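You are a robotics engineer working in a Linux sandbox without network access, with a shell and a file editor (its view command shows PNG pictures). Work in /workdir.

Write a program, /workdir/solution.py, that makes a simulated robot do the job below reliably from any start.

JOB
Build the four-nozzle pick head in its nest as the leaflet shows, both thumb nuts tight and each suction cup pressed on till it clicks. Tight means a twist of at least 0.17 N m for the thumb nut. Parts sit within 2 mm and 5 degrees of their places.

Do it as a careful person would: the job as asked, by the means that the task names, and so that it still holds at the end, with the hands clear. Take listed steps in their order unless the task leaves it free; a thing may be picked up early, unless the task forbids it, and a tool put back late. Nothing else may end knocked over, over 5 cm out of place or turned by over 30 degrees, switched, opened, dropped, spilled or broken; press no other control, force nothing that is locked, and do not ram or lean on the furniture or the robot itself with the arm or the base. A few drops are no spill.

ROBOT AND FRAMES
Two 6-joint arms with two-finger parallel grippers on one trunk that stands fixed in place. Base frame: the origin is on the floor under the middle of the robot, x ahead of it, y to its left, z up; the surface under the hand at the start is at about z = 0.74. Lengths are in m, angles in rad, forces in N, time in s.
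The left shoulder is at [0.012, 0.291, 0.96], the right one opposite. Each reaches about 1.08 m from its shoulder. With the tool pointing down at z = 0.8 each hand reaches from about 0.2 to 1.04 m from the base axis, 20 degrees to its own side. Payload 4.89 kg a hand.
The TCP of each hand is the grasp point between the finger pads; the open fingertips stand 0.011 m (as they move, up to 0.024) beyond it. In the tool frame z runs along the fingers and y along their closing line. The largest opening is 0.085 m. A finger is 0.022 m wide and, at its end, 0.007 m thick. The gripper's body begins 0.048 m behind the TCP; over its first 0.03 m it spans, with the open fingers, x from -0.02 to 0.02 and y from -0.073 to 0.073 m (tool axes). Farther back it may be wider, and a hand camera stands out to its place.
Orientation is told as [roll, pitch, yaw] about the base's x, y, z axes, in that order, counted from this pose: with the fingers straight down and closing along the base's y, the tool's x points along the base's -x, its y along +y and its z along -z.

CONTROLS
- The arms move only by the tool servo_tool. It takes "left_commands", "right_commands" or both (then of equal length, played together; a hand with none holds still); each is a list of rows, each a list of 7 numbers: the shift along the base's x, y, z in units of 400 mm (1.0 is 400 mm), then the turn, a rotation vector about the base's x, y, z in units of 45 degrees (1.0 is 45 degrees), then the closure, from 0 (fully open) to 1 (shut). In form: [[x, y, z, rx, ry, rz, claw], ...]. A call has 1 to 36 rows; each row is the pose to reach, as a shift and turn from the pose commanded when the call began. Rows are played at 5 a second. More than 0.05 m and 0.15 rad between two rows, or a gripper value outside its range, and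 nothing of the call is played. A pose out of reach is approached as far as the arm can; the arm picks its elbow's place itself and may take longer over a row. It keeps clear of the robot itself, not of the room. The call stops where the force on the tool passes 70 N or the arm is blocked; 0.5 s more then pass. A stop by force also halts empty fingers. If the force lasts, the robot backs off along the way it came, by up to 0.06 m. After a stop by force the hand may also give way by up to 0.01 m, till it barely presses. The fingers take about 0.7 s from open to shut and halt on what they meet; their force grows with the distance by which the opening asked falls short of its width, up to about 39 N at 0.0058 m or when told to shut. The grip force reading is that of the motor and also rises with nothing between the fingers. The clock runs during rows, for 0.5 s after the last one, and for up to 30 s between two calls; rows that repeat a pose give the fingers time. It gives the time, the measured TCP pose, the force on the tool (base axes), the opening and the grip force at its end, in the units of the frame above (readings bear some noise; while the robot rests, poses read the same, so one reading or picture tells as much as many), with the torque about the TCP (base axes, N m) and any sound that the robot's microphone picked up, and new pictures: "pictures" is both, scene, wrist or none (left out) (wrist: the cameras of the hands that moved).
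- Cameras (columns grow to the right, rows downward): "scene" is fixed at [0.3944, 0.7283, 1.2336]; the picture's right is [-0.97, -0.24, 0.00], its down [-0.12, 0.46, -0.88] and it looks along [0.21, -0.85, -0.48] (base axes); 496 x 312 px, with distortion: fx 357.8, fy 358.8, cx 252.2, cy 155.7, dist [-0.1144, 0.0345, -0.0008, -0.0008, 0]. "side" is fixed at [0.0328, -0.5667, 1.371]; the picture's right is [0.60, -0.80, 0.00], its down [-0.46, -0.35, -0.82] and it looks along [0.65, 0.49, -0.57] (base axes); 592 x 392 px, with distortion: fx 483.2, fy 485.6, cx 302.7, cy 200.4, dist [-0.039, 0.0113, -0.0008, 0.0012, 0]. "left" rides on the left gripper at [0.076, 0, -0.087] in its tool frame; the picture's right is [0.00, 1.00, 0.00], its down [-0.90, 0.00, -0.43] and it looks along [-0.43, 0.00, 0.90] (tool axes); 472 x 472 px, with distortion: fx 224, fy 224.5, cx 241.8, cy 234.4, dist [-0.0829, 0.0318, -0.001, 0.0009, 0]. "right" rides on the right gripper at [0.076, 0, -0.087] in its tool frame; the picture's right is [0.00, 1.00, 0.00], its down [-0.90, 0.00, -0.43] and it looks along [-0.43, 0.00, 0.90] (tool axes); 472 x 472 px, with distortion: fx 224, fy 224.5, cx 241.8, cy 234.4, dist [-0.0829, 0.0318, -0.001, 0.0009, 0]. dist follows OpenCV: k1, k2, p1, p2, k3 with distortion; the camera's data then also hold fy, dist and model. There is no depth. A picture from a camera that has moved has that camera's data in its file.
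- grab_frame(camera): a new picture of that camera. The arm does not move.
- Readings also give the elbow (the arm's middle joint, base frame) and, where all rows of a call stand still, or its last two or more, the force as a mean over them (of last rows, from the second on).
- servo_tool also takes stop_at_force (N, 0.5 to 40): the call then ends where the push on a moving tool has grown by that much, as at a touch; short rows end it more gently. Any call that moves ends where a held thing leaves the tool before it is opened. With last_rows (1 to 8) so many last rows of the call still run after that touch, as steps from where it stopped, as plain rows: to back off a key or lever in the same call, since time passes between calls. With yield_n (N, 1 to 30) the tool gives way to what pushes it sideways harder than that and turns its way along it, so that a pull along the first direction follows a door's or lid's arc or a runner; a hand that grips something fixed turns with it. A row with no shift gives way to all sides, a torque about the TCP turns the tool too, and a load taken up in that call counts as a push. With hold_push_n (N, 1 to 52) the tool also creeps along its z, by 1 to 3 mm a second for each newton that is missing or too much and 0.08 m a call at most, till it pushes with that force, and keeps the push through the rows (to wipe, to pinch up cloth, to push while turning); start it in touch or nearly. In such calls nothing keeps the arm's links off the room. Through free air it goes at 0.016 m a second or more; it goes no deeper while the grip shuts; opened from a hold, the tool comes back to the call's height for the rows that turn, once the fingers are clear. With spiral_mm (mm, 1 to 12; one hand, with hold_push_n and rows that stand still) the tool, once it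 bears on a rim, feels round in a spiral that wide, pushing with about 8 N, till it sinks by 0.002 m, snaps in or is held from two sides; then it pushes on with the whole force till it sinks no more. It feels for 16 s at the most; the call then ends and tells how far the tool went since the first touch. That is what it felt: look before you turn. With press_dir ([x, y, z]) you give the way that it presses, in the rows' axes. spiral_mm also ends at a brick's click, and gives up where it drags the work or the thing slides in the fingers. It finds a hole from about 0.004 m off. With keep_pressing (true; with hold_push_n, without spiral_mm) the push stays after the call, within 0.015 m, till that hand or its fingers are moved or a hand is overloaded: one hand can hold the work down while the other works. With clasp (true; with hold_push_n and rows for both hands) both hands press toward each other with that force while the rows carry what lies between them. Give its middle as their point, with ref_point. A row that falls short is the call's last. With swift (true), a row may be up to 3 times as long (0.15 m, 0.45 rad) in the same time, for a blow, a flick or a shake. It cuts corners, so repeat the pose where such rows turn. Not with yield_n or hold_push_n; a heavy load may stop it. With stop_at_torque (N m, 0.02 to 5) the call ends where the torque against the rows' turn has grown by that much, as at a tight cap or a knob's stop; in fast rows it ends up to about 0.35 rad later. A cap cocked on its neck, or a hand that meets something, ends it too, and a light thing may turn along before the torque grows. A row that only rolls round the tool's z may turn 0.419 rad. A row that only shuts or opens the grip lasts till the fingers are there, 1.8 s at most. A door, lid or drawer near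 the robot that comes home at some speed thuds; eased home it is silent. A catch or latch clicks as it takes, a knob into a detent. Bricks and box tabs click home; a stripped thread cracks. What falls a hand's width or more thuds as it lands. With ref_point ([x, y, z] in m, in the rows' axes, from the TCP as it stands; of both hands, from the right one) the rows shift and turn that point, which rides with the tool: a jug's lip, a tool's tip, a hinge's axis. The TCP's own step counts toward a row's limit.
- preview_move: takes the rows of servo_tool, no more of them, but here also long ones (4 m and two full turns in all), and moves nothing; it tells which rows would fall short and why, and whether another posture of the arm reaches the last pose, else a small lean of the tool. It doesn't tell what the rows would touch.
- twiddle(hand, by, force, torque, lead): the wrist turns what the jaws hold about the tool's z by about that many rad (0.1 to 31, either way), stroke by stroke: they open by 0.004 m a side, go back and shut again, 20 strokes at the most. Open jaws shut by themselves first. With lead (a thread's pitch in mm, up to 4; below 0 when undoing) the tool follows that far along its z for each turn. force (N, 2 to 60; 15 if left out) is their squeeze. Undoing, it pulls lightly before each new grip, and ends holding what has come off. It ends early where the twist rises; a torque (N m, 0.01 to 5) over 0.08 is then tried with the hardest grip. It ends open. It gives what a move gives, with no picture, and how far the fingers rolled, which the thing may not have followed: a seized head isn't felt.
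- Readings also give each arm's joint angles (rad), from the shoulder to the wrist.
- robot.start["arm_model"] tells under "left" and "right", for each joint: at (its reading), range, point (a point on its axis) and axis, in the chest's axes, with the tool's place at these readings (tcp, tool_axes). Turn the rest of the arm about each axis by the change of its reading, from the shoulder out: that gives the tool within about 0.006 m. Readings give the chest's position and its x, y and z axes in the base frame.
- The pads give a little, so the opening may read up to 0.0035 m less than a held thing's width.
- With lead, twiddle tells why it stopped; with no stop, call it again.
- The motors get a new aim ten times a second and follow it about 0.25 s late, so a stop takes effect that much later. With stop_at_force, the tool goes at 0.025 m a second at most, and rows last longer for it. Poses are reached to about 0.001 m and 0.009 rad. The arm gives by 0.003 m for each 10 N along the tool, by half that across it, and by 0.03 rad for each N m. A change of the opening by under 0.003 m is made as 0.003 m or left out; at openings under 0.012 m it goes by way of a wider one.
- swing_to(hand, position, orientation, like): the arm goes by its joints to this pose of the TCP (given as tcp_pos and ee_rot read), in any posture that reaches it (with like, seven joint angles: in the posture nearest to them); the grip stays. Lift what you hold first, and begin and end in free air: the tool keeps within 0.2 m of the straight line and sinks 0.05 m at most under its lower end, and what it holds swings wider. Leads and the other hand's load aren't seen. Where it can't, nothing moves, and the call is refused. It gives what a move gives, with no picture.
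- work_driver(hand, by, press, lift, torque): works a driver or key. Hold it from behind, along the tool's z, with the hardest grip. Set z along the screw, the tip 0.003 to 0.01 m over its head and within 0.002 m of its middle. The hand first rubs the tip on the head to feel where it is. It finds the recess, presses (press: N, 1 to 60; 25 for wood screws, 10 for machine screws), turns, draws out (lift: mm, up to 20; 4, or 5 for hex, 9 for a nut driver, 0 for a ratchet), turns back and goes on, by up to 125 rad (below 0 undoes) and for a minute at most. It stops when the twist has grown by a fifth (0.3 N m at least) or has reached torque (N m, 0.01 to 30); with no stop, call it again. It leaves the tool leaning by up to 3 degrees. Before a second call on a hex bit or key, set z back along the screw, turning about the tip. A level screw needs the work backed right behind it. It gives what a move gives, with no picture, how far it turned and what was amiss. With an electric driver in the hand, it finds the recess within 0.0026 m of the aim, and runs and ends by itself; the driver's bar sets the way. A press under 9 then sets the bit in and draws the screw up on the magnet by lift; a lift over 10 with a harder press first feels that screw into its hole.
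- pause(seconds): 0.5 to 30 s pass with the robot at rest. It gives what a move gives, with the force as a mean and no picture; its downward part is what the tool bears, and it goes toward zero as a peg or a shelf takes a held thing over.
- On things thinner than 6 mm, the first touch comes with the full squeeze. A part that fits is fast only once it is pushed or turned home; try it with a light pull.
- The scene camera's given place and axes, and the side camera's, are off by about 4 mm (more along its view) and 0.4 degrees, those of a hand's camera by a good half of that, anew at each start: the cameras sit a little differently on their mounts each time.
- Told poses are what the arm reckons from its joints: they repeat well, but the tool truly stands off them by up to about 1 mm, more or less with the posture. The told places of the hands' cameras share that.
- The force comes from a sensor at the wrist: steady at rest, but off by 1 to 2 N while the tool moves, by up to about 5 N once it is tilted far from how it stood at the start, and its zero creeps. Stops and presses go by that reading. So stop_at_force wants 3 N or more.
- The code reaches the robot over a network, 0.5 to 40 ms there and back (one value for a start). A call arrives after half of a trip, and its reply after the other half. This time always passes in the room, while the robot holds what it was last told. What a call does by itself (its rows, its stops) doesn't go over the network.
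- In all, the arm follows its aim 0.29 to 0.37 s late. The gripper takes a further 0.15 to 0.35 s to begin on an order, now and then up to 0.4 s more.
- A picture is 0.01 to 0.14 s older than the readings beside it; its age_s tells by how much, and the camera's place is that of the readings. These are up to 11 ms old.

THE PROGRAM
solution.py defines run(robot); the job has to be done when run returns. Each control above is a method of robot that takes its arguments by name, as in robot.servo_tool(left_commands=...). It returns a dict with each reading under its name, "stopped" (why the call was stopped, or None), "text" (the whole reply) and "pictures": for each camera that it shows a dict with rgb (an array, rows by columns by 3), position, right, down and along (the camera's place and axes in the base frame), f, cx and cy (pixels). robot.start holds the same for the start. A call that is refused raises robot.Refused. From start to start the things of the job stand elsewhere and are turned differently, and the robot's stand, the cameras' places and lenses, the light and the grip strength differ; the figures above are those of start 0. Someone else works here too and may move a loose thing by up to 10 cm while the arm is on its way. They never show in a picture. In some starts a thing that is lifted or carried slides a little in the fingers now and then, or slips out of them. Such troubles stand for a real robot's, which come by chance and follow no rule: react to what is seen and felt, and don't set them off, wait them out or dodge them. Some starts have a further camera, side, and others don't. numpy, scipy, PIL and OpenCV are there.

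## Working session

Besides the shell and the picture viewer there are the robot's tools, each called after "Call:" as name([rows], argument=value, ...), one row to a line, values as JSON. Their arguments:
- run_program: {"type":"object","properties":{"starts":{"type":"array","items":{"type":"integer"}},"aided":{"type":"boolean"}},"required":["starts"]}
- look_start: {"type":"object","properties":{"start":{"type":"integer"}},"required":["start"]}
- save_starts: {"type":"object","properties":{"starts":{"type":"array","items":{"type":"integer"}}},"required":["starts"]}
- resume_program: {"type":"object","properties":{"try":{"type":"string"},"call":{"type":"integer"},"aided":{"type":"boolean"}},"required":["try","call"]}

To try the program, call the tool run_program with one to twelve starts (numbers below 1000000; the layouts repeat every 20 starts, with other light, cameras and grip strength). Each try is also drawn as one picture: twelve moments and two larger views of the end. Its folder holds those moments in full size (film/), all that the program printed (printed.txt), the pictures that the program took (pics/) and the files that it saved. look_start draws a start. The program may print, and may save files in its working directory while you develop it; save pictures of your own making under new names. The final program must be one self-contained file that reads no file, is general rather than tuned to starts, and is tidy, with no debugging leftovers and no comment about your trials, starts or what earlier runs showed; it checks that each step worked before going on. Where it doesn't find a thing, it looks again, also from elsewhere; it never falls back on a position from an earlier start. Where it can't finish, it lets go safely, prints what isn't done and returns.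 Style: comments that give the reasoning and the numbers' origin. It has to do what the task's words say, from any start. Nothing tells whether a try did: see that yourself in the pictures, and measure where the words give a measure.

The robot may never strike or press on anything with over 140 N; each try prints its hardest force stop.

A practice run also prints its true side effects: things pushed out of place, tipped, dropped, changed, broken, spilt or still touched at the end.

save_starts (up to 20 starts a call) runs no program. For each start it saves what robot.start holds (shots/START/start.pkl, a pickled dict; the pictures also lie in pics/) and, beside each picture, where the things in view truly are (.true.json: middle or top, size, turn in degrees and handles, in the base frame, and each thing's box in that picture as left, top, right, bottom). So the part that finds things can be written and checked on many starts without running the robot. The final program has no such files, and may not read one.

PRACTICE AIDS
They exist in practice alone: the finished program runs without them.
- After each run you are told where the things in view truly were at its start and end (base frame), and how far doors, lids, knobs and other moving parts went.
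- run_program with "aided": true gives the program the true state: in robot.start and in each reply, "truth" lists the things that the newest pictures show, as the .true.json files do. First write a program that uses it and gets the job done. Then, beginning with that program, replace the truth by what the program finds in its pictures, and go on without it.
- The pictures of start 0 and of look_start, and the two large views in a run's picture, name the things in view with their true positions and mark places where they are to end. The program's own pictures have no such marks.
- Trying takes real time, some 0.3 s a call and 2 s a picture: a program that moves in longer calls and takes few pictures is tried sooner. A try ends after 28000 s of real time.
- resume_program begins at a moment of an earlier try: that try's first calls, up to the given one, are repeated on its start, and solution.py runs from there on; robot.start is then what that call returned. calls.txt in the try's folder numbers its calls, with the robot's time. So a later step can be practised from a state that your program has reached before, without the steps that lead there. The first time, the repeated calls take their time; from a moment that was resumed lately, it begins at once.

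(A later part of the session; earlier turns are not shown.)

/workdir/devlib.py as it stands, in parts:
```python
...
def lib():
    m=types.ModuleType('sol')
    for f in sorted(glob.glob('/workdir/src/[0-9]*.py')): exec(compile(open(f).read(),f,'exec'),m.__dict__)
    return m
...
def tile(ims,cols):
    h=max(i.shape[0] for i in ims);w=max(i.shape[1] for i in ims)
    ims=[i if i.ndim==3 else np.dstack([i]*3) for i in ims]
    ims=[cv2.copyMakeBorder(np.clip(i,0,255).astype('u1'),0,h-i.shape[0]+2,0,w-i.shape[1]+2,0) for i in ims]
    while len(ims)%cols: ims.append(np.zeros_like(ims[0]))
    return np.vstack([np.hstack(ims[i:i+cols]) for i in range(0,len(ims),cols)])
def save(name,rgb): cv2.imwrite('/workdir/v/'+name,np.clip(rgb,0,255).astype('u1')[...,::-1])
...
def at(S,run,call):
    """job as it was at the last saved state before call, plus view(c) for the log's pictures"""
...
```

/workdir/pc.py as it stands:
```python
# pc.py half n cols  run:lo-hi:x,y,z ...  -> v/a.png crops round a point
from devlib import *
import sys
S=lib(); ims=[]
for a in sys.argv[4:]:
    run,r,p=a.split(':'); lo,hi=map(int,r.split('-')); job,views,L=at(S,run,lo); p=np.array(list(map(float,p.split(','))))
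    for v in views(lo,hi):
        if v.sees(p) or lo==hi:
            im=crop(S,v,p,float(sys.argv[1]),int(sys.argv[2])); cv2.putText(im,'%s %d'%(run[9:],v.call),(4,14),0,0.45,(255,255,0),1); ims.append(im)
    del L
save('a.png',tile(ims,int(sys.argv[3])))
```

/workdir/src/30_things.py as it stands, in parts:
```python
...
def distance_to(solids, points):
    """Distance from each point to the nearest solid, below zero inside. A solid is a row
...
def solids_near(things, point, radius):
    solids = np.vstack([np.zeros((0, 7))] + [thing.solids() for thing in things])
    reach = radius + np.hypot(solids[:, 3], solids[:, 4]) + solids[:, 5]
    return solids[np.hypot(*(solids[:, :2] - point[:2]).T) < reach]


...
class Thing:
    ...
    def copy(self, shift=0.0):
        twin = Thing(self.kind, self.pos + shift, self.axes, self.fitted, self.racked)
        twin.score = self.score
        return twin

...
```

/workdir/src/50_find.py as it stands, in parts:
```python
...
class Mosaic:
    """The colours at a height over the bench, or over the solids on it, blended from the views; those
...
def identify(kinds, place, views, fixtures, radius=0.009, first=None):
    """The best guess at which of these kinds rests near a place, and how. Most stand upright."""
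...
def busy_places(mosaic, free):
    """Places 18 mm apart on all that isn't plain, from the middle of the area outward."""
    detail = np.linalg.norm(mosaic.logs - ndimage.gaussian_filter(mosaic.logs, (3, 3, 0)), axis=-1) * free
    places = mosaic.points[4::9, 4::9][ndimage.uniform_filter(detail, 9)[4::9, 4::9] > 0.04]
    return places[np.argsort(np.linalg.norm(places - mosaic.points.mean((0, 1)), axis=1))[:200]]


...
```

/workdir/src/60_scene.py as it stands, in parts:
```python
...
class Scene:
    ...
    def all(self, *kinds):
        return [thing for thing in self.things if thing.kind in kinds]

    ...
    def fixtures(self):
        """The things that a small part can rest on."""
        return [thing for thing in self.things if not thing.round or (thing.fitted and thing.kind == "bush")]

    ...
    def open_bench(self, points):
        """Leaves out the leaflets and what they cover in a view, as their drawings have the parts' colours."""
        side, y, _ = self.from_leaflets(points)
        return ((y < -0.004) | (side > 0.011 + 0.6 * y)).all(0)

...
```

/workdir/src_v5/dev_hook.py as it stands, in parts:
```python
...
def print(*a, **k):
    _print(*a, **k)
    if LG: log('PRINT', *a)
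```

Call:
run_program(starts=[3001,3005,3010,3012,3016,3019])

```text
start 3001: the program ran to its end; ended at 471 s after 278 calls; force stops 0; side effects: none; picture: runs/022_start3001/film.png
truly, at the start (base frame, m): manifold block middle [0.722, 0.112, 0.777], turned 68.0 degrees; guide bush middle [0.537, 0.278, 0.753], turned -136.0 degrees; nozzle shaft middle [0.631, 0.335, 0.777], turned -90.0 degrees; guide bush middle [0.651, 0.089, 0.748], turned -93.0 degrees; nozzle shaft middle [0.631, 0.293, 0.777], turned -90.0 degrees; guide bush middle [0.437, 0.116, 0.753], turned 54.0 degrees; nozzle shaft middle [0.631, 0.251, 0.777], turned -90.0 degrees; guide bush middle [0.612, -0.172, 0.758], turned 131.0 degrees; nozzle shaft middle [0.631, 0.209, 0.777], turned -90.0 degrees; spacer sleeve middle [0.537, 0.13, 0.757], turned -152.0 degrees; spacer sleeve middle [0.378, -0.116, 0.757], turned 22.0 degrees; keeper bar middle [0.511, 0.268, 0.744], turned 79.0 degrees; suction cup middle [0.608, 0.048, 0.761], turned -169.0 degrees; suction cup middle [0.532, -0.055, 0.751], turned 46.0 degrees; suction cup middle [0.425, 0.015, 0.751], turned -61.0 degrees; suction cup middle [0.661, -0.153, 0.747], turned -76.0 degrees
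truly, at the end (base frame, m): manifold block middle [0.605, 0.04, 0.787], turned 90.0 degrees; guide bush middle [0.605, 0.0, 0.773], turned -78.0 degrees; nozzle shaft middle [0.605, 0.0, 0.797], turned -90.0 degrees; guide bush middle [0.605, 0.052, 0.773], turned -58.0 degrees; nozzle shaft middle [0.605, 0.026, 0.797], turned -90.0 degrees; guide bush middle [0.605, 0.079, 0.773], turned 54.0 degrees; nozzle shaft middle [0.605, 0.052, 0.797], turned -89.0 degrees; guide bush middle [0.605, 0.027, 0.773], turned 155.0 degrees; nozzle shaft middle [0.605, 0.079, 0.797], turned -89.0 degrees; spacer sleeve middle [0.537, 0.13, 0.757], turned -152.0 degrees; spacer sleeve middle [0.378, -0.116, 0.757], turned 22.0 degrees; keeper bar middle [0.511, 0.268, 0.744], turned 79.0 degrees; suction cup middle [0.459, -0.074, 0.751], turned -169.0 degrees; suction cup middle [0.532, -0.055, 0.751], turned 46.0 degrees; suction cup middle [0.425, 0.015, 0.751], turned -61.0 degrees; suction cup middle [0.662, -0.153, 0.747], turned -76.0 degrees
the left hand was stopped: stopped in row 6 (left hand): the held thing left the tool; the commanded pose is now the measured one; trying again
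the right hand was stopped: stopped in row 5 (right hand): the held thing left the tool; the commanded pose is now the measured one; trying again
sabotage; trying again
The pick head is built.

start 3005: the program ran to its end; ended at 411 s after 250 calls; force stops 0; side effects: none; picture: runs/022_start3005/film.png
truly, at the start (base frame, m): manifold block middle [0.828, -0.111, 0.777], turned 82.0 degrees; guide bush middle [0.592, -0.035, 0.753], turned 33.0 degrees; nozzle shaft middle [0.684, 0.166, 0.777], turned -119.0 degrees; guide bush middle [0.534, -0.097, 0.753], turned 63.0 degrees; nozzle shaft middle [0.663, 0.13, 0.777], turned -119.0 degrees; guide bush middle [0.703, -0.084, 0.763], turned 135.0 degrees; nozzle shaft middle [0.643, 0.093, 0.777], turned -119.0 degrees; guide bush middle [0.859, 0.089, 0.753], turned 98.0 degrees; nozzle shaft middle [0.622, 0.056, 0.777], turned -119.0 degrees; spacer sleeve middle [0.57, -0.297, 0.757], turned 21.0 degrees; spacer sleeve middle [0.489, -0.286, 0.747], turned -82.0 degrees; keeper bar middle [0.521, -0.287, 0.744], turned -84.0 degrees; suction cup middle [0.577, -0.088, 0.751], turned 137.0 degrees; suction cup middle [0.617, -0.254, 0.751], turned 39.0 degrees; suction cup middle [0.841, 0.038, 0.751], turned -129.0 degrees; suction cup middle [0.705, -0.264, 0.76], turned 123.0 degrees
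truly, at the end (base frame, m): manifold block middle [0.705, -0.06, 0.787], turned 90.0 degrees; guide bush middle [0.705, -0.021, 0.773], turned 33.0 degrees; nozzle shaft middle [0.705, -0.073, 0.797], turned -119.0 degrees; guide bush middle [0.705, -0.047, 0.773], turned 63.0 degrees; nozzle shaft middle [0.706, -0.047, 0.797], turned -119.0 degrees; guide bush middle [0.705, -0.073, 0.773], turned 135.0 degrees; nozzle shaft middle [0.706, -0.099, 0.797], turned -102.0 degrees; guide bush middle [0.705, -0.099, 0.773], turned 98.0 degrees; nozzle shaft middle [0.705, -0.021, 0.797], turned -119.0 degrees; spacer sleeve middle [0.57, -0.297, 0.757], turned 21.0 degrees; spacer sleeve middle [0.489, -0.286, 0.747], turned -82.0 degrees; keeper bar middle [0.521, -0.287, 0.744], turned -84.0 degrees; suction cup middle [0.577, -0.088, 0.751], turned 137.0 degrees; suction cup middle [0.617, -0.254, 0.751], turned 39.0 degrees; suction cup middle [0.841, 0.038, 0.751], turned -129.0 degrees; suction cup middle [0.705, -0.264, 0.76], turned 123.0 degrees
the shaft did not go home; trying again
sabotage; trying again
the shaft is not plain to see in its place; trying again
the shaft is not where it was; trying again
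The pick head is built.

start 3010: the program ran to its end; ended at 543 s after 285 calls; force stops 0; side effects: none; picture: runs/022_start3010/film.png
truly, at the start (base frame, m): manifold block middle [0.667, -0.004, 0.777], turned 102.0 degrees; guide bush middle [0.458, 0.17, 0.753], turned 82.0 degrees; nozzle shaft middle [0.64, 0.263, 0.777], turned -94.0 degrees; guide bush middle [0.478, 0.116, 0.753], turned 102.0 degrees; nozzle shaft middle [0.637, 0.221, 0.777], turned -94.0 degrees; guide bush middle [0.522, 0.301, 0.753], turned 46.0 degrees; nozzle shaft middle [0.634, 0.179, 0.777], turned -94.0 degrees; guide bush middle [0.523, -0.185, 0.753], turned 30.0 degrees; nozzle shaft middle [0.631, 0.137, 0.777], turned -94.0 degrees; spacer sleeve middle [0.54, -0.105, 0.757], turned -13.0 degrees; spacer sleeve middle [0.508, 0.01, 0.757], turned -116.0 degrees; keeper bar middle [0.463, -0.155, 0.744], turned -84.0 degrees; suction cup middle [0.635, -0.237, 0.76], turned 91.0 degrees; suction cup middle [0.488, -0.025, 0.751], turned -18.0 degrees; suction cup middle [0.604, -0.024, 0.761], turned 176.0 degrees; suction cup middle [0.624, -0.436, 0.751], turned -23.0 degrees
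truly, at the end (base frame, m): manifold block middle [0.605, -0.06, 0.787], turned 90.0 degrees; guide bush middle [0.606, -0.073, 0.773], turned 82.0 degrees; nozzle shaft middle [0.606, -0.048, 0.797], turned -94.0 degrees; guide bush middle [0.605, -0.047, 0.773], turned 102.0 degrees; nozzle shaft middle [0.606, -0.021, 0.797], turned -94.0 degrees; guide bush middle [0.605, -0.099, 0.773], turned 46.0 degrees; nozzle shaft middle [0.606, -0.073, 0.797], turned -94.0 degrees; guide bush middle [0.606, -0.021, 0.773], turned 30.0 degrees; nozzle shaft middle [0.605, -0.099, 0.797], turned -77.0 degrees; spacer sleeve middle [0.54, -0.105, 0.757], turned -13.0 degrees; spacer sleeve middle [0.508, 0.01, 0.757], turned -116.0 degrees; keeper bar middle [0.463, -0.155, 0.744], turned -84.0 degrees; suction cup middle [0.635, -0.237, 0.76], turned 91.0 degrees; suction cup middle [0.488, -0.025, 0.751], turned -18.0 degrees; suction cup middle [0.43, 0.034, 0.751], turned 175.0 degrees; suction cup middle [0.624, -0.436, 0.751], turned -23.0 degrees
sabotage; trying again
the shaft did not go home; trying again
the shaft is not plain to see in its place; trying again
there was no room to take the shaft; trying again
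the shaft is not where it was; trying again
The pick head is built.

start 3012: the program ran to its end; ended at 281 s after 173 calls; force stops 0; side effects: none; picture: runs/022_start3012/film.png
truly, at the start (base frame, m): manifold block middle [0.863, -0.031, 0.777], turned -80.0 degrees; guide bush middle [0.786, 0.329, 0.753], turned -72.0 degrees; nozzle shaft middle [0.65, 0.295, 0.777], turned -75.0 degrees; guide bush middle [0.67, -0.089, 0.753], turned -137.0 degrees; nozzle shaft middle [0.662, 0.254, 0.777], turned -75.0 degrees; guide bush middle [0.758, 0.114, 0.753], turned -159.0 degrees; nozzle shaft middle [0.673, 0.214, 0.777], turned -75.0 degrees; guide bush middle [0.75, 0.027, 0.763], turned -178.0 degrees; nozzle shaft middle [0.684, 0.173, 0.777], turned -75.0 degrees; spacer sleeve middle [0.799, 0.025, 0.757], turned 50.0 degrees; spacer sleeve middle [0.841, 0.089, 0.757], turned -55.0 degrees; keeper bar middle [0.553, 0.019, 0.744], turned 161.0 degrees; suction cup middle [0.85, -0.39, 0.751], turned -9.0 degrees; suction cup middle [0.754, -0.385, 0.751], turned -172.0 degrees; suction cup middle [0.685, -0.017, 0.751], turned 7.0 degrees; suction cup middle [0.867, -0.234, 0.751], turned 36.0 degrees
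truly, at the end (base frame, m): manifold block middle [0.755, -0.01, 0.787], turned -90.0 degrees; guide bush middle [0.755, -0.049, 0.773], turned -72.0 degrees; nozzle shaft middle [0.755, -0.049, 0.797], turned -74.0 degrees; guide bush middle [0.755, 0.004, 0.773], turned -137.0 degrees; nozzle shaft middle [0.755, -0.022, 0.797], turned -75.0 degrees; guide bush middle [0.755, 0.029, 0.773], turned -159.0 degrees; nozzle shaft middle [0.754, 0.03, 0.797], turned -75.0 degrees; guide bush middle [0.755, -0.023, 0.773], turned -178.0 degrees; nozzle shaft middle [0.755, 0.004, 0.797], turned -75.0 degrees; spacer sleeve middle [0.799, 0.025, 0.757], turned 50.0 degrees; spacer sleeve middle [0.841, 0.089, 0.757], turned -55.0 degrees; keeper bar middle [0.553, 0.019, 0.744], turned 161.0 degrees; suction cup middle [0.85, -0.39, 0.751], turned -9.0 degrees; suction cup middle [0.754, -0.385, 0.751], turned -172.0 degrees; suction cup middle [0.685, -0.017, 0.751], turned 7.0 degrees; suction cup middle [0.867, -0.234, 0.751], turned 36.0 degrees
the shaft did not go home; trying again
The pick head is built.

start 3016: the program ran to its end; ended at 662 s after 363 calls; force stops 0; side effects: none; picture: runs/022_start3016/film.png
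truly, at the start (base frame, m): manifold block middle [0.849, -0.074, 0.777], turned -86.0 degrees; guide bush middle [0.811, 0.249, 0.753], turned 137.0 degrees; nozzle shaft middle [0.781, 0.185, 0.777], turned -90.0 degrees; guide bush middle [0.746, -0.001, 0.763], turned -169.0 degrees; nozzle shaft middle [0.781, 0.143, 0.777], turned -90.0 degrees; guide bush middle [0.689, 0.174, 0.753], turned 12.0 degrees; nozzle shaft middle [0.781, 0.101, 0.777], turned -90.0 degrees; guide bush middle [0.823, 0.209, 0.753], turned 77.0 degrees; nozzle shaft middle [0.781, 0.059, 0.777], turned -90.0 degrees; spacer sleeve middle [0.854, -0.405, 0.757], turned -133.0 degrees; spacer sleeve middle [0.84, -0.496, 0.757], turned -5.0 degrees; keeper bar middle [0.599, -0.094, 0.744], turned 169.0 degrees; suction cup middle [0.625, -0.181, 0.751], turned -77.0 degrees; suction cup middle [0.581, -0.338, 0.751], turned 10.0 degrees; suction cup middle [0.916, -0.428, 0.751], turned -147.0 degrees; suction cup middle [0.829, -0.455, 0.751], turned 30.0 degrees
truly, at the end (base frame, m): manifold block middle [0.755, -0.11, 0.787], turned -90.0 degrees; guide bush middle [0.755, -0.148, 0.773], turned 137.0 degrees; nozzle shaft middle [0.755, -0.123, 0.797], turned -85.0 degrees; guide bush middle [0.755, -0.071, 0.773], turned -170.0 degrees; nozzle shaft middle [0.755, -0.096, 0.797], turned -90.0 degrees; guide bush middle [0.755, -0.097, 0.773], turned -78.0 degrees; nozzle shaft middle [0.755, -0.071, 0.797], turned -90.0 degrees; guide bush middle [0.755, -0.123, 0.773], turned 107.0 degrees; nozzle shaft middle [0.699, -0.077, 0.773], turned -132.0 degrees; spacer sleeve middle [0.854, -0.405, 0.757], turned -133.0 degrees; spacer sleeve middle [0.84, -0.496, 0.757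], turned -5.0 degrees; keeper bar middle [0.599, -0.094, 0.744], turned 169.0 degrees; suction cup middle [0.625, -0.181, 0.751], turned -77.0 degrees; suction cup middle [0.581, -0.338, 0.751], turned 10.0 degrees; suction cup middle [0.916, -0.428, 0.751], turned -147.0 degrees; suction cup middle [0.829, -0.455, 0.751], turned 30.0 degrees
the block did not go home; trying again
the shaft did not go home; trying again
the shaft did not go home; trying again
the shaft is not plain to see in its place; trying again
sabotage; trying again
Not fitted: shaft

start 3019: the program ran to its end; ended at 472 s after 272 calls; force stops 0; side effects: none; picture: runs/022_start3019/film.png
truly, at the start (base frame, m): manifold block middle [0.834, -0.042, 0.777], turned -94.0 degrees; guide bush middle [0.587, 0.22, 0.753], turned -145.0 degrees; nozzle shaft middle [0.776, 0.272, 0.777], turned -107.0 degrees; guide bush middle [0.616, 0.17, 0.753], turned -113.0 degrees; nozzle shaft middle [0.764, 0.232, 0.777], turned -107.0 degrees; guide bush middle [0.763, -0.065, 0.753], turned 10.0 degrees; nozzle shaft middle [0.751, 0.192, 0.777], turned -107.0 degrees; guide bush middle [0.867, 0.113, 0.753], turned 48.0 degrees; nozzle shaft middle [0.738, 0.152, 0.777], turned -107.0 degrees; spacer sleeve middle [0.547, -0.199, 0.757], turned -83.0 degrees; spacer sleeve middle [0.623, -0.184, 0.757], turned 166.0 degrees; keeper bar middle [0.502, -0.088, 0.744], turned 13.0 degrees; suction cup middle [0.563, -0.077, 0.759], turned 72.0 degrees; suction cup middle [0.863, -0.213, 0.751], turned 57.0 degrees; suction cup middle [0.767, 0.054, 0.751], turned -164.0 degrees; suction cup middle [0.735, -0.317, 0.76], turned 7.0 degrees
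truly, at the end (base frame, m): manifold block middle [0.705, -0.01, 0.787], turned -90.0 degrees; guide bush middle [0.705, -0.049, 0.773], turned -145.0 degrees; nozzle shaft middle [0.705, 0.029, 0.797], turned -108.0 degrees; guide bush middle [0.705, 0.003, 0.773], turned -114.0 degrees; nozzle shaft middle [0.706, -0.023, 0.797], turned -108.0 degrees; guide bush middle [0.705, 0.029, 0.773], turned 25.0 degrees; nozzle shaft middle [0.705, 0.003, 0.797], turned -107.0 degrees; guide bush middle [0.705, -0.023, 0.773], turned 48.0 degrees; nozzle shaft middle [0.705, -0.049, 0.797], turned -72.0 degrees; spacer sleeve middle [0.547, -0.199, 0.757], turned -83.0 degrees; spacer sleeve middle [0.623, -0.184, 0.757], turned 166.0 degrees; keeper bar middle [0.502, -0.088, 0.744], turned 13.0 degrees; suction cup middle [0.563, -0.077, 0.759], turned 72.0 degrees; suction cup middle [0.863, -0.213, 0.751], turned 57.0 degrees; suction cup middle [0.767, 0.054, 0.751], turned -164.0 degrees; suction cup middle [0.735, -0.317, 0.76], turned 7.0 degrees
the shaft did not go home; trying again
sabotage; trying again
the shaft did not go home; trying again
the shaft did not go home; trying again
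The pick head is built.
```

```bash
cd /workdir; awk '/STEP 5 /,/STEP 9 /' runs/022_start3016/dev.txt | cut -c1-170 | grep -v follow; grep -A22 "STEP 0" runs/022_start3016/dev.txt | cut -c1-150
```

```text
#129 19s ==== STEP 5 shaft 129
#129 19s SLIDE shaft -6.27 5.89
#132 19s hover shaft left [0 0 0] 0.475
#134 19s grip shaft [0.164 0.078 0.307] 8
#136 19s tap [0.726 -0.106 27.56] [0.6 -0.1 1] stopped in row 1 (left hand): touch
#137 19s tap [-0.574 0.394 27.46] [0.3 -0.6 0.8] stopped in row 4 (left hand): touch
#137 19s PRINT the shaft did not go home; trying again
#139 20s tap [-0.127 -0.246 5.364] [0 0 0.9] stopped in row 1 (left hand): touch
#142 20s placed shaft [0.645 -0.012 0.74] 0.481
#142 20s SLIDE shaft 2.32 1.46
#145 20s hover shaft left [0 0 0] 0.516
#147 20s grip shaft [0.388 0.148 0.131] 8
#149 20s tap [0.426 -0.315 1.652] [0.4 0.3 0.8] stopped in row 1 (left hand): touch
#154 20s seated shaft [0.64 0.59 0.48 0.38 0.3 0.33 0.28 0.18 0.13 0.17]
#154 20s ==== STEP 6 shaft 154
#157 20s hover shaft left [0 0 0] 0.448
#159 20s grip shaft [0.311 0.071 0.178] 8
#161 20s tap [0.026 -0.309 -0.3] [0.2 0.1 1.3] stopped in row 1 (left hand): touch
#166 21s seated shaft [0.65 0.54 0.45 0.39 0.34 0.35 0.28 0.18 0.19 0.15]
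#166 21s ==== STEP 7 shaft 166
#166 21s SLIDE shaft -8.16 4.74
#169 21s hover shaft left [0 0 0] 0.518
#171 21s grip shaft [-0.065 0.391 0.127] 8
#173 21s tap [0.344 0.01 26.51] [-0.1 0.3 0.8] stopped in row 1 (left hand): touch
#174 21s tap [-0.456 -0.49 26.41] [-0.1 -0.1 0.3] stopped in row 4 (left hand): touch
#174 21s PRINT the shaft did not go home; trying again
#176 21s tap [0.073 0.492 4.708] [0.5 -0.3 0.6] stopped in row 1 (left hand): touch
#179 21s placed shaft [0.603 0.07 0.74] 0.257
#179 21s PRINT the shaft is not plain to see in its place; trying again
#191 30s inspect shaft [0.642 -0.01 0.747] [0.12 -0.993 0] 0.654
#191 31s ASIDE shaft [0.642 -0.01 0.747] [0.12 -0.993 0] -> [0.625 -0.015 0.74] [-0 -0 1]
#195 31s hover shaft left [-0.03 -0.088 0] 0.604
#197 31s grip shaft [0.154 -0.093 0.07] 7.7
#200 31s tap [0.178 -0.233 0.205] [0.8 -1.4 0.6] stopped in row 1 (left hand): touch
#203 31s placed shaft [0.625 -0.016 0.74] 0.829
#206 31s hover shaft left [-0.185 0.435 0] 0.53
#208 31s grip shaft [-0.124 0.446 -0.222] 8
#211 31s SABOTAGE shaft 5 13 [0.699 -0.078 0.874]
#212 31s PRINT sabotage; trying again
#228 47s inspect shaft [0.761 -0.214 0.781] [0.112 0.994 0] 0.218
#232 48s inspect shaft [0.752 -0.127 0.792] [0.262 0.965 0.011] 0.371
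#238 49s inspect shaft [0.6 0.075 0.747] [0.193 0.981 -0] 0.76
#238 49s ASIDE shaft [0.6 0.075 0.747] [0.193 0.981 -0] -> [0.58 0.075 0.74] [0 -0 1]
#241 49s hover shaft left [-0.14 0.001 0] 0.444
#243 49s grip shaft [0.441 0.453 -0.315] 7.7
#246 50s tap [-0.041 0.3 0.256] [-0.2 0.4 1.7] stopped in row 1 (left hand): touch
#249 50s placed shaft [0.579 0.076 0.74] 0.796
#252 50s hover shaft left [0.071 0.28 0] 0.554
#254 50s grip shaft [-0.052 -0.256 0.578] 8
#256 50s tap [0.044 -0.228 -0.5] [0.2 0.3 0.9] stopped in row 1 (left hand): touch
#261 50s seated shaft [0.61 0.48 0.39 0.33 0.32 0.28 0.25 0.17 0.16 0.16]
#261 50s ==== STEP 8 shaft 261
#292 78s inspect shaft [0.725 -0.071 0.761] [-0.002 -1 0] 0.238
#324 105s inspect shaft [0.822 0.575 0.747] [0.998 0.06 0] 0.297
#331 106s inspect shaft [0.724 -0.076 0.761] [-0.002 -1 0] 0.253
#362 126s inspect shaft [0.725 -0.163 0.761] [-0.007 1 0] 0.283
#363 126s PRINT Not fitted: shaft
#363 126s cpu 126
#49 14s ==== STEP 0 block 49
#49 14s stock nes 0.61 rac 0.97 sha 0.92 blo 0.92 bar 0.92 sha 0.71 sha 0.70 sha 0.65 sha 0.71 bla 0.95 nut 0.94 sle 0.92 sle 0.90 bla 0.90 blu 0.89 b
#52 14s hover block left [0.059 -0.002 0] 0.949
#54 14s grip block [-0.214 0.371 0.267] 33.9
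#56 14s tap [0.587 -0.15 5.6] [-0.4 -0.1 -2] stopped in row 1 (left hand): touch
#57 14s tap [0.087 0.25 5.6] [0.2 -0.3 -1.8] stopped in row 4 (left hand): touch
#58 14s tap [0.387 -0.05 5.5] [-0.2 0.1 -1.7] stopped in row 4 (left hand): touch
#59 14s tap [-0.113 -0.15 5.5] [0.3 0.6 -1.7] stopped in row 4 (left hand): touch
#60 14s tap [-0.413 0.35 6.9] [0.7 -0.3 -4.1] stopped in row 3 (left hand): touch
#61 14s tap [-0.413 -0.55 8.1] [1.1 1.4 -4.3] stopped in row 4 (left hand): touch
#62 14s tap [-0.413 0.35 8.5] [1.6 -0.6 -4.1] stopped in row 4 (left hand): touch
#63 14s tap [-0.113 -0.95 8.6] [0.3 0.1 -3.2] stopped in row 4 (left hand): touch
#64 14s tap [0.387 -0.35 7.5] [0 0.3 -4.4] stopped in row 4 (left hand): touch
#65 14s tap [0.187 0.15 7.6] [1.4 -1 -4.5] stopped in row 4 (left hand): touch
#66 14s tap [1.187 0.95 8.8] [-0.7 -1.3 -2.6] stopped in row 4 (left hand): touch
#67 14s tap [0.287 2.25 9.5] [0.5 -0.4 -4] stopped in row 4 (left hand): touch
#68 14s tap [-0.813 1.05 9.5] [1.7 -0.2 -2.7] stopped in row 4 (left hand): touch
#69 14s tap [-1.913 -1.05 10.6] [1.1 0.1 -2.4] stopped in row 4 (left hand): touch
#70 14s tap [-0.813 -1.85 10.7] [-0.1 -0.2 -3.9] stopped in row 4 (left hand): touch
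#71 14s tap [1.187 -2.05 10.6] [-0.5 -0.5 -3.3] stopped in row 4 (left hand): touch
#71 14s PRINT the block did not go home; trying again
#73 17s tap [0.575 -0.204 5.5] [0.2 0.2 -1.7] stopped in row 1 (left hand): touch
#76 17s placed block [0.58 0.045 0.74] 0.936
```

```bash
cd /workdir && for s in 3005 3010 3019; do echo == $s; awk '/STEP 5 /,/STEP 9 /' runs/022_start$s/dev.txt | cut -c1-130 | grep -v -E "follow|seated|grip sh"; done
```

```text
== 3005
#114 18s ==== STEP 5 shaft 114
#117 18s hover shaft left [0 0 0] 0.594
#121 18s tap [0.079 0.483 0.1] [-0.2 -0.4 1.4] stopped in row 1 (left hand): touch
#126 19s ==== STEP 6 shaft 126
#126 19s SLIDE shaft 9.35 1.2
#129 19s hover shaft left [0 0 0] 0.557
#133 19s tap [0.198 -0.251 23.05] [0.3 -0.1 1.8] stopped in row 1 (left hand): touch
#134 19s tap [0.198 -0.251 22.95] [0.1 -0.7 1.3] stopped in row 4 (left hand): touch
#134 19s PRINT the shaft did not go home; trying again
#137 19s SABOTAGE shaft 7 10 [0.565 -0.009 0.825]
#138 19s PRINT sabotage; trying again
#151 29s hover shaft left [0 0 0] 0.675
#155 29s tap [0.298 -0.084 -0.2] [-0.3 -0.4 1.5] stopped in row 1 (left hand): touch
#160 29s ==== STEP 7 shaft 160
#163 29s hover shaft left [0 0 0] 0.579
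#167 29s tap [-0.341 -0.494 0] [0 0.3 1] stopped in row 1 (left hand): touch
#172 29s ==== STEP 8 shaft 172
#176 30s inspect shaft [0.56 -0.014 0.747] [0.077 -0.997 -0] 0.591
#176 31s ASIDE shaft [0.56 -0.014 0.747] [0.077 -0.997 -0] -> [0.552 0.004 0.747] [-0.5 -0.866 -0]
#176 31s SLIDE shaft 7.21 3.47
#179 31s hover shaft left [-0.011 -0.046 0] 0.569
#183 31s tap [0.892 -0.861 3.862] [-0.2 -0.3 1.6] stopped in row 1 (left hand): touch
#186 32s placed shaft [0.548 0.005 0.747] 0.688
#190 32s inspect shaft [0.548 0.005 0.747] [-0.485 -0.874 0] 0.634
#190 33s ASIDE shaft [0.548 0.005 0.747] [-0.485 -0.874 0] -> [0.535 -0.024 0.74] [0 -0 1]
#190 33s SLIDE shaft 9.54 2.38
#193 33s hover shaft left [0.054 0.044 0] 0.39
#197 33s tap [0.542 -0.305 1.16] [-0.5 -0.6 2.5] stopped in row 1 (left hand): touch
#200 33s placed shaft [0.526 -0.021 0.74] 0
#200 33s PRINT the shaft is not plain to see in its place; trying again
#212 38s inspect shaft [0.531 -0.038 0.747] [-0.435 -0.9 -0] 0.656
#212 38s ASIDE shaft [0.531 -0.038 0.747] [-0.435 -0.9 -0] -> [0.505 -0.054 0.74] [-0 0 1]
#215 39s hover shaft left [-0.003 0.025 0] 0.257
#215 39s PRINT the shaft is not where it was; trying again
#226 40s ASIDE shaft [0.531 -0.037 0.747] [-0.437 -0.899 -0] -> [0.505 -0.054 0.74] [0 -0 1]
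#229 40s hover shaft right [-0.443 -0.16 0] 0.358
#234 40s tap [0.22 -0.42 0.427] [1.3 -0.2 -1.9] stopped in row 1 (right hand): touch
#237 40s placed shaft [0.505 -0.053 0.74] 0.726
#240 40s hover shaft right [0.237 -0.199 0] 0.811
#244 40s tap [0.11 0.439 0.4] [0.4 0.1 0.6] stopped in row 1 (right hand): touch
#250 40s PRINT The pick head is built.
#250 40s cpu 40
== 3010
#112 18s ==== STEP 5 shaft 112
#112 18s SLIDE shaft 8.89 5.78
#115 18s hover shaft left [0 0 0] 0.544
#120 18s SABOTAGE shaft 4 11 [0.621 0.079 0.881]
#121 18s PRINT sabotage; trying again
#134 31s inspect shaft [0.605 -0.019 0.793] [0.037 -0.999 0] 0.204
#138 32s inspect shaft [0.606 -0.018 0.793] [-0.014 -1 0] 0.138
#138 32s SLIDE shaft 8.55 4.15
#141 32s hover shaft left [0 0 0] 0.619
#145 32s tap [0.021 -0.449 25.82] [-0.1 0.9 1.4] stopped in row 1 (left hand): touch
#146 32s tap [0.521 -0.049 25.82] [-0.4 0.6 0.7] stopped in row 4 (left hand): touch
#146 32s PRINT the shaft did not go home; trying again
#148 33s tap [-0.002 0.167 3.521] [0.4 0.6 0.4] stopped in row 1 (left hand): touch
#151 33s placed shaft [0.48 0.145 0.74] 0.157
#151 33s PRINT the shaft is not plain to see in its place; trying again
#162 45s hover shaft left [0 0 0] 0.624
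#166 45s tap [0.121 -0.129 -0.1] [-0.3 1.3 1.8] stopped in row 1 (left hand): touch
#171 45s ==== STEP 6 shaft 171
#175 47s inspect shaft [0.58 -0.01 0.785] [0.093 -0.985 -0.146] 0.358
#178 47s hover shaft left [0 0 0] 0.527
#182 47s tap [0.022 -0.475 -0.2] [0.5 0.8 1.5] stopped in row 1 (left hand): touch
#187 47s ==== STEP 7 shaft 187
#187 95s SHOVE shaft [0.583 -0.043 0.78] [0.581 -0.091 0.802] [0.572 0.002 0.802]
#202 114s PRINT there was no room to take the shaft; trying again
#206 115s inspect shaft [0.718 0.098 0.747] [-0.023 -1 0] 0.784
#206 115s ASIDE shaft [0.718 0.098 0.747] [-0.023 -1 0] -> [0.401 0.143 0.748] [-0.023 -1 0]
#206 115s SLIDE shaft 8.95 5.73
#209 115s hover shaft left [0.229 0.172 0] 0.467
#213 115s tap [-0.098 -0.209 4.246] [-1.1 -0.2 0.7] stopped in row 1 (left hand): touch
#216 115s placed shaft [0.401 0.143 0.748] 0.561
#220 116s inspect shaft [0.479 0.147 0.747] [0.192 -0.981 0] 0.714
#220 116s ASIDE shaft [0.479 0.147 0.747] [0.192 -0.981 0] -> [0.475 0.11 0.74] [-0 -0 1]
#224 117s hover shaft left [-0.081 -0.135 0] 0.728
#229 117s tap [-0.473 -0.408 0.233] [0.6 0.1 -0.2] stopped in row 1 (left hand): touch
#232 117s placed shaft [0.474 0.11 0.74] 0.784
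#235 117s hover shaft left [0.044 -0.017 0] 0.599
#239 117s tap [0.361 -0.381 0.1] [-0.1 0.7 1.1] stopped in row 1 (left hand): touch
#244 117s ==== STEP 8 shaft 244
#248 119s inspect shaft [0.401 0.143 0.747] [-0.021 -1 0] 0.699
#248 119s ASIDE shaft [0.401 0.143 0.747] [-0.021 -1 0] -> [0.4 0.11 0.74] [0 -0 1]
#251 119s hover shaft left [-0.097 0.072 0] 0.218
#251 119s PRINT the shaft is not where it was; trying again
#260 120s ASIDE shaft [0.401 0.143 0.747] [-0.023 -1 0] -> [0.4 0.11 0.74] [0 -0 1]
#263 120s hover shaft left [0.079 0.453 0] 0.628
#268 120s tap [0.855 0.043 -0.226] [0.9 1.5 0.2] stopped in row 1 (left hand): touch
#271 120s placed shaft [0.4 0.11 0.74] 0.836
#274 120s hover shaft left [0.331 0.378 0] 0.663
#278 120s tap [0.657 -0.477 -0] [0.2 0.6 0.9] stopped in row 1 (left hand): touch
#285 121s PRINT The pick head is built.
#285 121s cpu 121
== 3019
#99 22s ==== STEP 5 shaft 99
#99 22s SLIDE shaft -5.94 1.81
#102 22s hover shaft left [0 0 0] 0.535
#106 22s tap [-0.133 -0.167 28.32] [0.3 -0.1 1.2] stopped in row 1 (left hand): touch
#107 22s tap [0.667 0.533 28.32] [-0.7 0.8 1.1] stopped in row 4 (left hand): touch
#107 22s PRINT the shaft did not go home; trying again
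#109 23s tap [0.261 -0.331 6.324] [0.4 0.5 2] stopped in row 1 (left hand): touch
#112 23s placed shaft [0.593 0.051 0.74] 0.672
#115 23s hover shaft left [0.549 0.068 0] 0.637
#120 23s SABOTAGE shaft 3 6 [0.617 0.046 0.832]
#121 23s PRINT sabotage; trying again
#130 37s SLIDE shaft 5.32 1.83
#133 37s hover shaft left [0 0 0] 0.674
#137 38s tap [0.066 -0.123 23.62] [0.1 -0.1 1.7] stopped in row 1 (left hand): touch
#138 38s tap [0.266 -0.323 23.62] [0 -0.1 1.5] stopped in row 4 (left hand): touch
#138 38s PRINT the shaft did not go home; trying again
#140 38s tap [0.26 0.913 1.723] [0.1 -0.4 1.9] stopped in row 1 (left hand): touch
#143 38s placed shaft [0.595 0.05 0.74] 0.549
#143 38s SLIDE shaft 2.14 2.24
#146 38s hover shaft left [0 0 0] 0.57
#150 38s tap [-0.134 -0.473 23.91] [-0.2 -0.4 1.4] stopped in row 1 (left hand): touch
#151 38s tap [0.466 0.627 22.91] [-0.4 0.4 1] stopped in row 4 (left hand): touch
#151 38s PRINT the shaft did not go home; trying again
#153 38s tap [0.26 -0.637 2.012] [-0.1 0 2.3] stopped in row 1 (left hand): touch
#156 38s placed shaft [0.535 0.112 0.74] 0.569
#159 39s hover shaft left [0 0 0] 0.632
#163 39s tap [0.266 -0.19 0] [-0.3 -0.5 1.2] stopped in row 1 (left hand): touch
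#168 39s ==== STEP 6 shaft 168
#173 40s inspect shaft [0.702 0.007 0.795] [0.284 -0.959 -0.022] 0.297
#177 41s inspect shaft [0.595 0.051 0.74] [0 0 1] 0.642
#180 41s hover shaft left [-0.064 0.011 0] 0.522
#184 41s tap [0.119 -0.219 -0.3] [-0.5 0.3 1.2] stopped in row 1 (left hand): touch
#189 41s ==== STEP 7 shaft 189
#193 41s inspect shaft [0.535 0.113 0.74] [0 0 1] 0.648
#196 42s hover shaft left [-0.006 0.027 0] 0.649
#200 42s tap [0.755 0.149 -0] [0.3 -0.5 1.2] stopped in row 1 (left hand): touch
#205 42s ==== STEP 8 shaft 205
#212 43s inspect shaft [0.732 -0.126 0.752] [-0.108 0.906 0.41] 0.0271
#243 73s inspect shaft [0.599 0.059 0.747] [-0.962 0.272 0] 0.648
#243 73s ASIDE shaft [0.599 0.059 0.747] [-0.962 0.272 0] -> [0.565 0.07 0.74] [-0 0 1]
#246 73s hover shaft left [-0.012 -0.021 0] 0.346
#251 74s tap [0.388 0.086 0.141] [-0.6 0.1 1] stopped in row 1 (left hand): touch
#254 74s placed shaft [0.567 0.071 0.74] 0.49
#258 74s inspect shaft [0.566 0.071 0.74] [-0 0 1] 0.699
#261 74s hover shaft left [-0.108 -0.038 0] 0.637
#265 74s tap [0.059 -0.068 0.1] [-0.2 0 1.9] stopped in row 1 (left hand): touch
#272 75s PRINT The pick head is built.
#272 75s cpu 75
```

```bash
cd /workdir && cat > t43.py <<'EOF'
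from devlib import *
import time,sys
S=lib()
for run,lo,hi,st in (('022_start3016',213,224,166),('022_start3016',262,288,261),('022_start3016',293,320,261),('020_start2005',294,320,204),('022_start3019',213,239,205),('022_start3010',122,130,112)):
    job,views,L=at(S,run,st); vs=views(lo,hi); sc=job.scene
    if len(vs)>8: low,high=job.area
    else: c=np.mean([v.place for v in vs],0)[:2]+[0.03,0]; low,high=c-.16,c+.16
    t0=time.time(); fixtures=sc.fixtures(); known=[t for t in sc.things if t.round]
    m=S.Mosaic(vs,0.014,low,high,6,S.solids_near([t for t in fixtures if t.fitted],np.zeros(3),2.0))
    free=(S.distance_to(S.solids_near(known,m.points[0,0],2.0),m.points*[1,1,0])>0.001)&m.seen&sc.open_bench(m.points)
    P=S.busy_places(m,free); R=[S.identify(['shaft'],p,vs,fixtures) for p in P]
    R=[t for t in R if all(np.linalg.norm(t.middle-k.middle)>0.012 for k in known)]
    print(run,lo,len(vs),len(P),'%.0fs'%(time.time()-t0),[(tuple(t.pos.round(3).tolist()),round(float(t.score),2)) for t in sorted(R,key=lambda t:-t.score)[:6]])
    if '3016' in run: print('   nearest busy place',np.linalg.norm(P[:,:2]-[0.699,-0.077],axis=1).min(), S.identify(['shaft'],np.array([0.699,-0.077,.754]),vs,fixtures).score)
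    del L
EOF
python3 t43.py; python3 pc.py 0.06 260 5 022_start3016:213-224:0.699,-0.077,0.77 022_start3016:262-288:0.699,-0.077,0.77
```

```text
022_start3016 213 4 132 5s [((0.607, 0.101, 0.74), 0.54), ((0.602, 0.087, 0.74), 0.48), ((0.725, -0.134, 0.75), 0.44), ((0.725, -0.086, 0.75), 0.43), ((0.725, -0.102, 0.75), 0.43), ((0.725, -0.086, 0.75), 0.42)]
   nearest busy place 0.012464774709208376 0.5727135313246215
022_start3016 262 16 200 13s [((0.699, -0.077, 0.74), 0.63), ((0.699, -0.078, 0.74), 0.62), ((0.757, -0.083, 0.774), 0.5), ((0.757, -0.11, 0.774), 0.43), ((0.762, -0.084, 0.774), 0.4), ((0.753, -0.068, 0.786), 0.39)]
   nearest busy place 0.007071067811865205 0.629525142233376
022_start3016 293 16 200 13s [((0.699, -0.077, 0.74), 0.66), ((0.759, -0.08, 0.774), 0.45), ((0.755, -0.093, 0.786), 0.41), ((0.754, -0.076, 0.786), 0.4), ((0.622, -0.183, 0.74), 0.37), ((0.622, -0.183, 0.74), 0.35)]
   nearest busy place 0.007071067811865205 0.6664650198072789
020_start2005 294 16 200 13s [((0.705, -0.05, 0.786), 0.44), ((0.692, -0.038, 0.774), 0.43), ((0.704, -0.018, 0.786), 0.43), ((0.708, -0.033, 0.774), 0.43), ((0.898, 0.086, 0.74), 0.41), ((0.71, -0.062, 0.774), 0.41)]
022_start3019 213 16 200 13s [((0.708, 0.017, 0.774), 0.46), ((0.705, 0.023, 0.786), 0.45), ((0.709, -0.013, 0.774), 0.39), ((0.71, 0.011, 0.774), 0.38), ((0.678, -0.037, 0.75), 0.35), ((0.683, -0.113, 0.75), 0.35)]
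022_start3010 122 4 93 4s [((0.62, 0.078, 0.74), 0.6), ((0.605, -0.02, 0.786), 0.41), ((0.606, -0.02, 0.786), 0.4), ((0.607, 0.028, 0.767), 0.38), ((0.588, 0.267, 0.758), 0.38), ((0.738, 0.148, 0.74), 0.37)]
```

View /workdir/v/a.png

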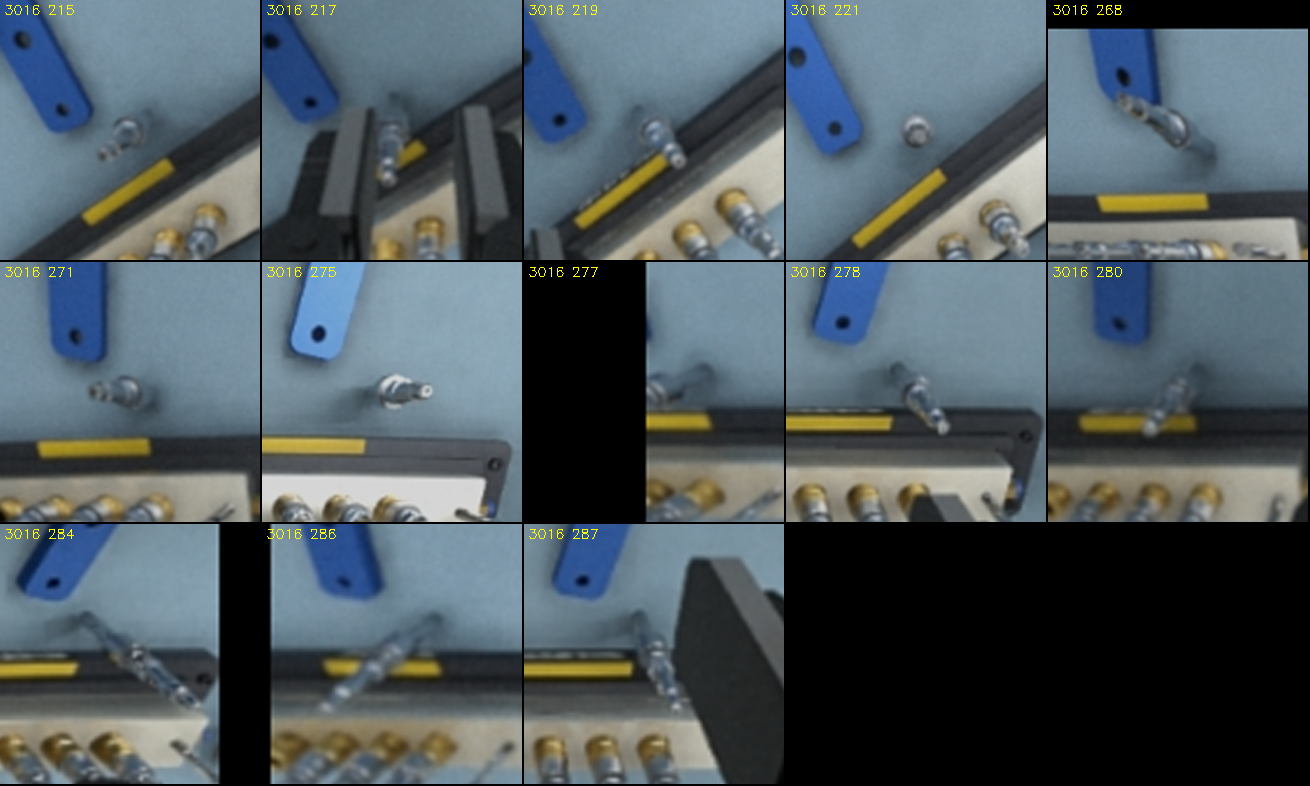

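```bash
cd /workdir && cat > t44.py <<'EOF'
from devlib import *
S=lib(); ims=[]
for run,lo,hi,st,tp in (('022_start3016',213,224,166,(0.699,-0.077)),('022_start3010',122,130,112,(0.62,0.078))):
    job,views,L=at(S,run,st); vs=views(lo,hi); sc=job.scene
    c=np.mean([v.place for v in vs],0)[:2]+[0.03,0]; low,high=c-.16,c+.16
    fixtures=sc.fixtures(); known=[t for t in sc.things if t.round]
    for h in (0.014,0.03):
        m=S.Mosaic(vs,h,low,high,6,S.solids_near([t for t in fixtures if t.fitted],np.zeros(3),2.0))
        free=(S.distance_to(S.solids_near(known,m.points[0,0],2.0),m.points*[1,1,0])>0.001)&m.seen&sc.open_bench(m.points)
        P=S.busy_places(m,free); im=cv2.resize(np.clip(128+m.logs[...,0]*130,0,255).astype('u1'),None,fx=2.4,fy=2.4); im=np.dstack([im]*3).copy()
        for p in P: cv2.circle(im,tuple(int(x) for x in ((p[:2]-low)/S.CELL*2.4)[::-1]),1,(255,0,0),-1)
        cv2.circle(im,tuple(int(x) for x in ((tp-low)/S.CELL*2.4)[::-1]),14,(0,255,0),1); ims.append(im)
        for p in P[np.argsort(np.linalg.norm(P[:,:2]-tp,axis=1))[:3]]:
            t=S.identify(['shaft'],p,vs,fixtures); print(run,h,(p[:2]-tp).round(3),t.pos.round(3),round(t.score,2))
save('a.png',tile(ims,4))
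EOF
python3 t44.py
```

```text
022_start3016 0.014 [ 0.    -0.012] [ 0.707 -0.089  0.74 ] 0.2
022_start3016 0.014 [0.018 0.006] [ 0.725 -0.077  0.75 ] 0.37
022_start3016 0.014 [-0.018 -0.012] [ 0.679 -0.1    0.748] 0.15
022_start3016 0.03 [0.    0.006] [ 0.699 -0.077  0.74 ] 0.56
022_start3016 0.03 [ 0.    -0.012] [ 0.707 -0.089  0.74 ] 0.2
022_start3016 0.03 [0.018 0.006] [ 0.725 -0.077  0.75 ] 0.37
022_start3010 0.014 [0.002 0.002] [0.62  0.078 0.74 ] 0.6
022_start3010 0.014 [ 0.002 -0.016] [0.622 0.062 0.754] 0.0
022_start3010 0.014 [-0.016 -0.016] [0.604 0.062 0.754] 0.0
022_start3010 0.03 [0.002 0.002] [0.62  0.078 0.74 ] 0.6
022_start3010 0.03 [ 0.002 -0.016] [0.622 0.062 0.77 ] 0.0
022_start3010 0.03 [-0.016 -0.016] [0.604 0.062 0.77 ] 0.0
```

View /workdir/v/a.png

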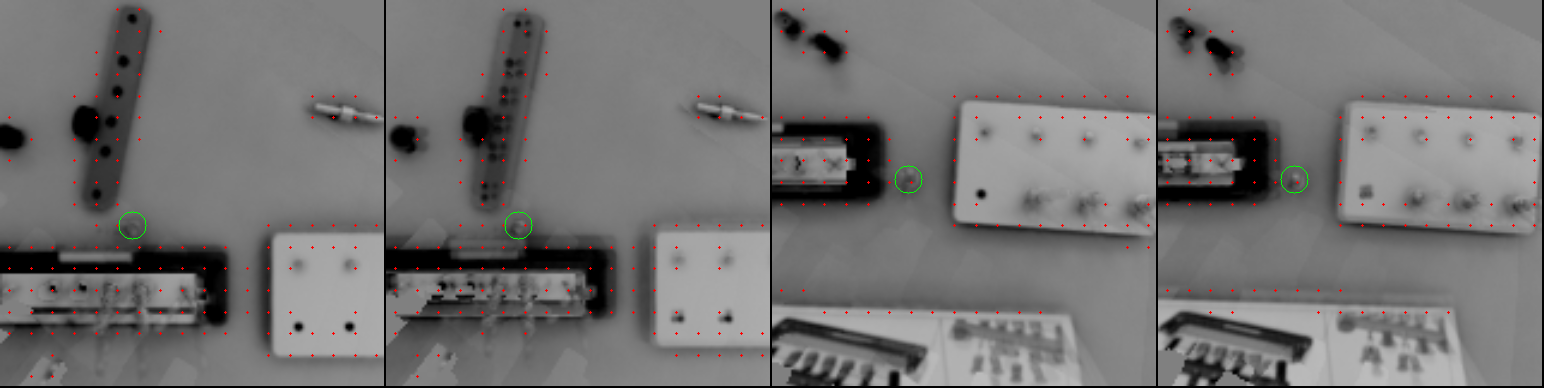

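```bash
cd /workdir && cat > t45.py <<'EOF'
from devlib import *
from scipy import ndimage
S=lib()
for run,lo,hi,st,tp in (('022_start3016',213,224,166,(0.699,-0.077)),('022_start3010',122,130,112,(0.62,0.078)),('022_start3016',262,288,261,(0.699,-0.077)),('022_start3019',213,239,205,(0.6,0.06))):
    job,views,L=at(S,run,st); vs=views(lo,hi); sc=job.scene
    if len(vs)>8: low,high=job.area
    else: c=np.mean([v.place for v in vs],0)[:2]+[0.03,0]; low,high=c-.16,c+.16
    fixtures=sc.fixtures(); known=[t for t in sc.things if t.round]
    m=S.Mosaic(vs,0.014,low,high,6,S.solids_near([t for t in fixtures if t.fitted],np.zeros(3),2.0))
    free=(S.distance_to(S.solids_near(known,m.points[0,0],2.0),m.points*[1,1,0])>0.001)&m.seen&sc.open_bench(m.points)
    d=np.linalg.norm(m.logs-ndimage.gaussian_filter(m.logs,(3,3,0)),axis=-1)*free
    i,j=((tp-low)/S.CELL).round().astype(int)
    for name,f in (('uni',ndimage.uniform_filter(d,9)),('max',ndimage.maximum_filter(ndimage.uniform_filter(d,3),9))):
        g=f[4::9,4::9]; print(run,name,'at shaft',f[i-4:i+5,j-4:j+5].min().round(3),f[i,j].round(3),'median',np.median(g[g>0]).round(3),[(t,int((g>t).sum())) for t in (.015,.02,.03,.04,.05,.06)])
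EOF
python3 t45.py
```

```text
022_start3016 uni at shaft 0.027 0.054 median 0.022 [(0.015, 186), (0.02, 164), (0.03, 144), (0.04, 132), (0.05, 124), (0.06, 112)]
022_start3016 max at shaft 0.06 0.121 median 0.055 [(0.015, 216), (0.02, 208), (0.03, 196), (0.04, 183), (0.05, 172), (0.06, 158)]
022_start3010 uni at shaft 0.034 0.072 median 0.018 [(0.015, 152), (0.02, 125), (0.03, 107), (0.04, 93), (0.05, 79), (0.06, 70)]
022_start3010 max at shaft 0.107 0.135 median 0.044 [(0.015, 224), (0.02, 194), (0.03, 168), (0.04, 145), (0.05, 133), (0.06, 127)]
022_start3016 uni at shaft 0.028 0.056 median 0.005 [(0.015, 568), (0.02, 522), (0.03, 458), (0.04, 382), (0.05, 335), (0.06, 272)]
022_start3016 max at shaft 0.061 0.105 median 0.009 [(0.015, 718), (0.02, 649), (0.03, 596), (0.04, 558), (0.05, 529), (0.06, 491)]
022_start3019 uni at shaft 0.015 0.049 median 0.005 [(0.015, 566), (0.02, 514), (0.03, 443), (0.04, 371), (0.05, 325), (0.06, 283)]
022_start3019 max at shaft 0.053 0.125 median 0.009 [(0.015, 734), (0.02, 666), (0.03, 607), (0.04, 575), (0.05, 556), (0.06, 528)]
```

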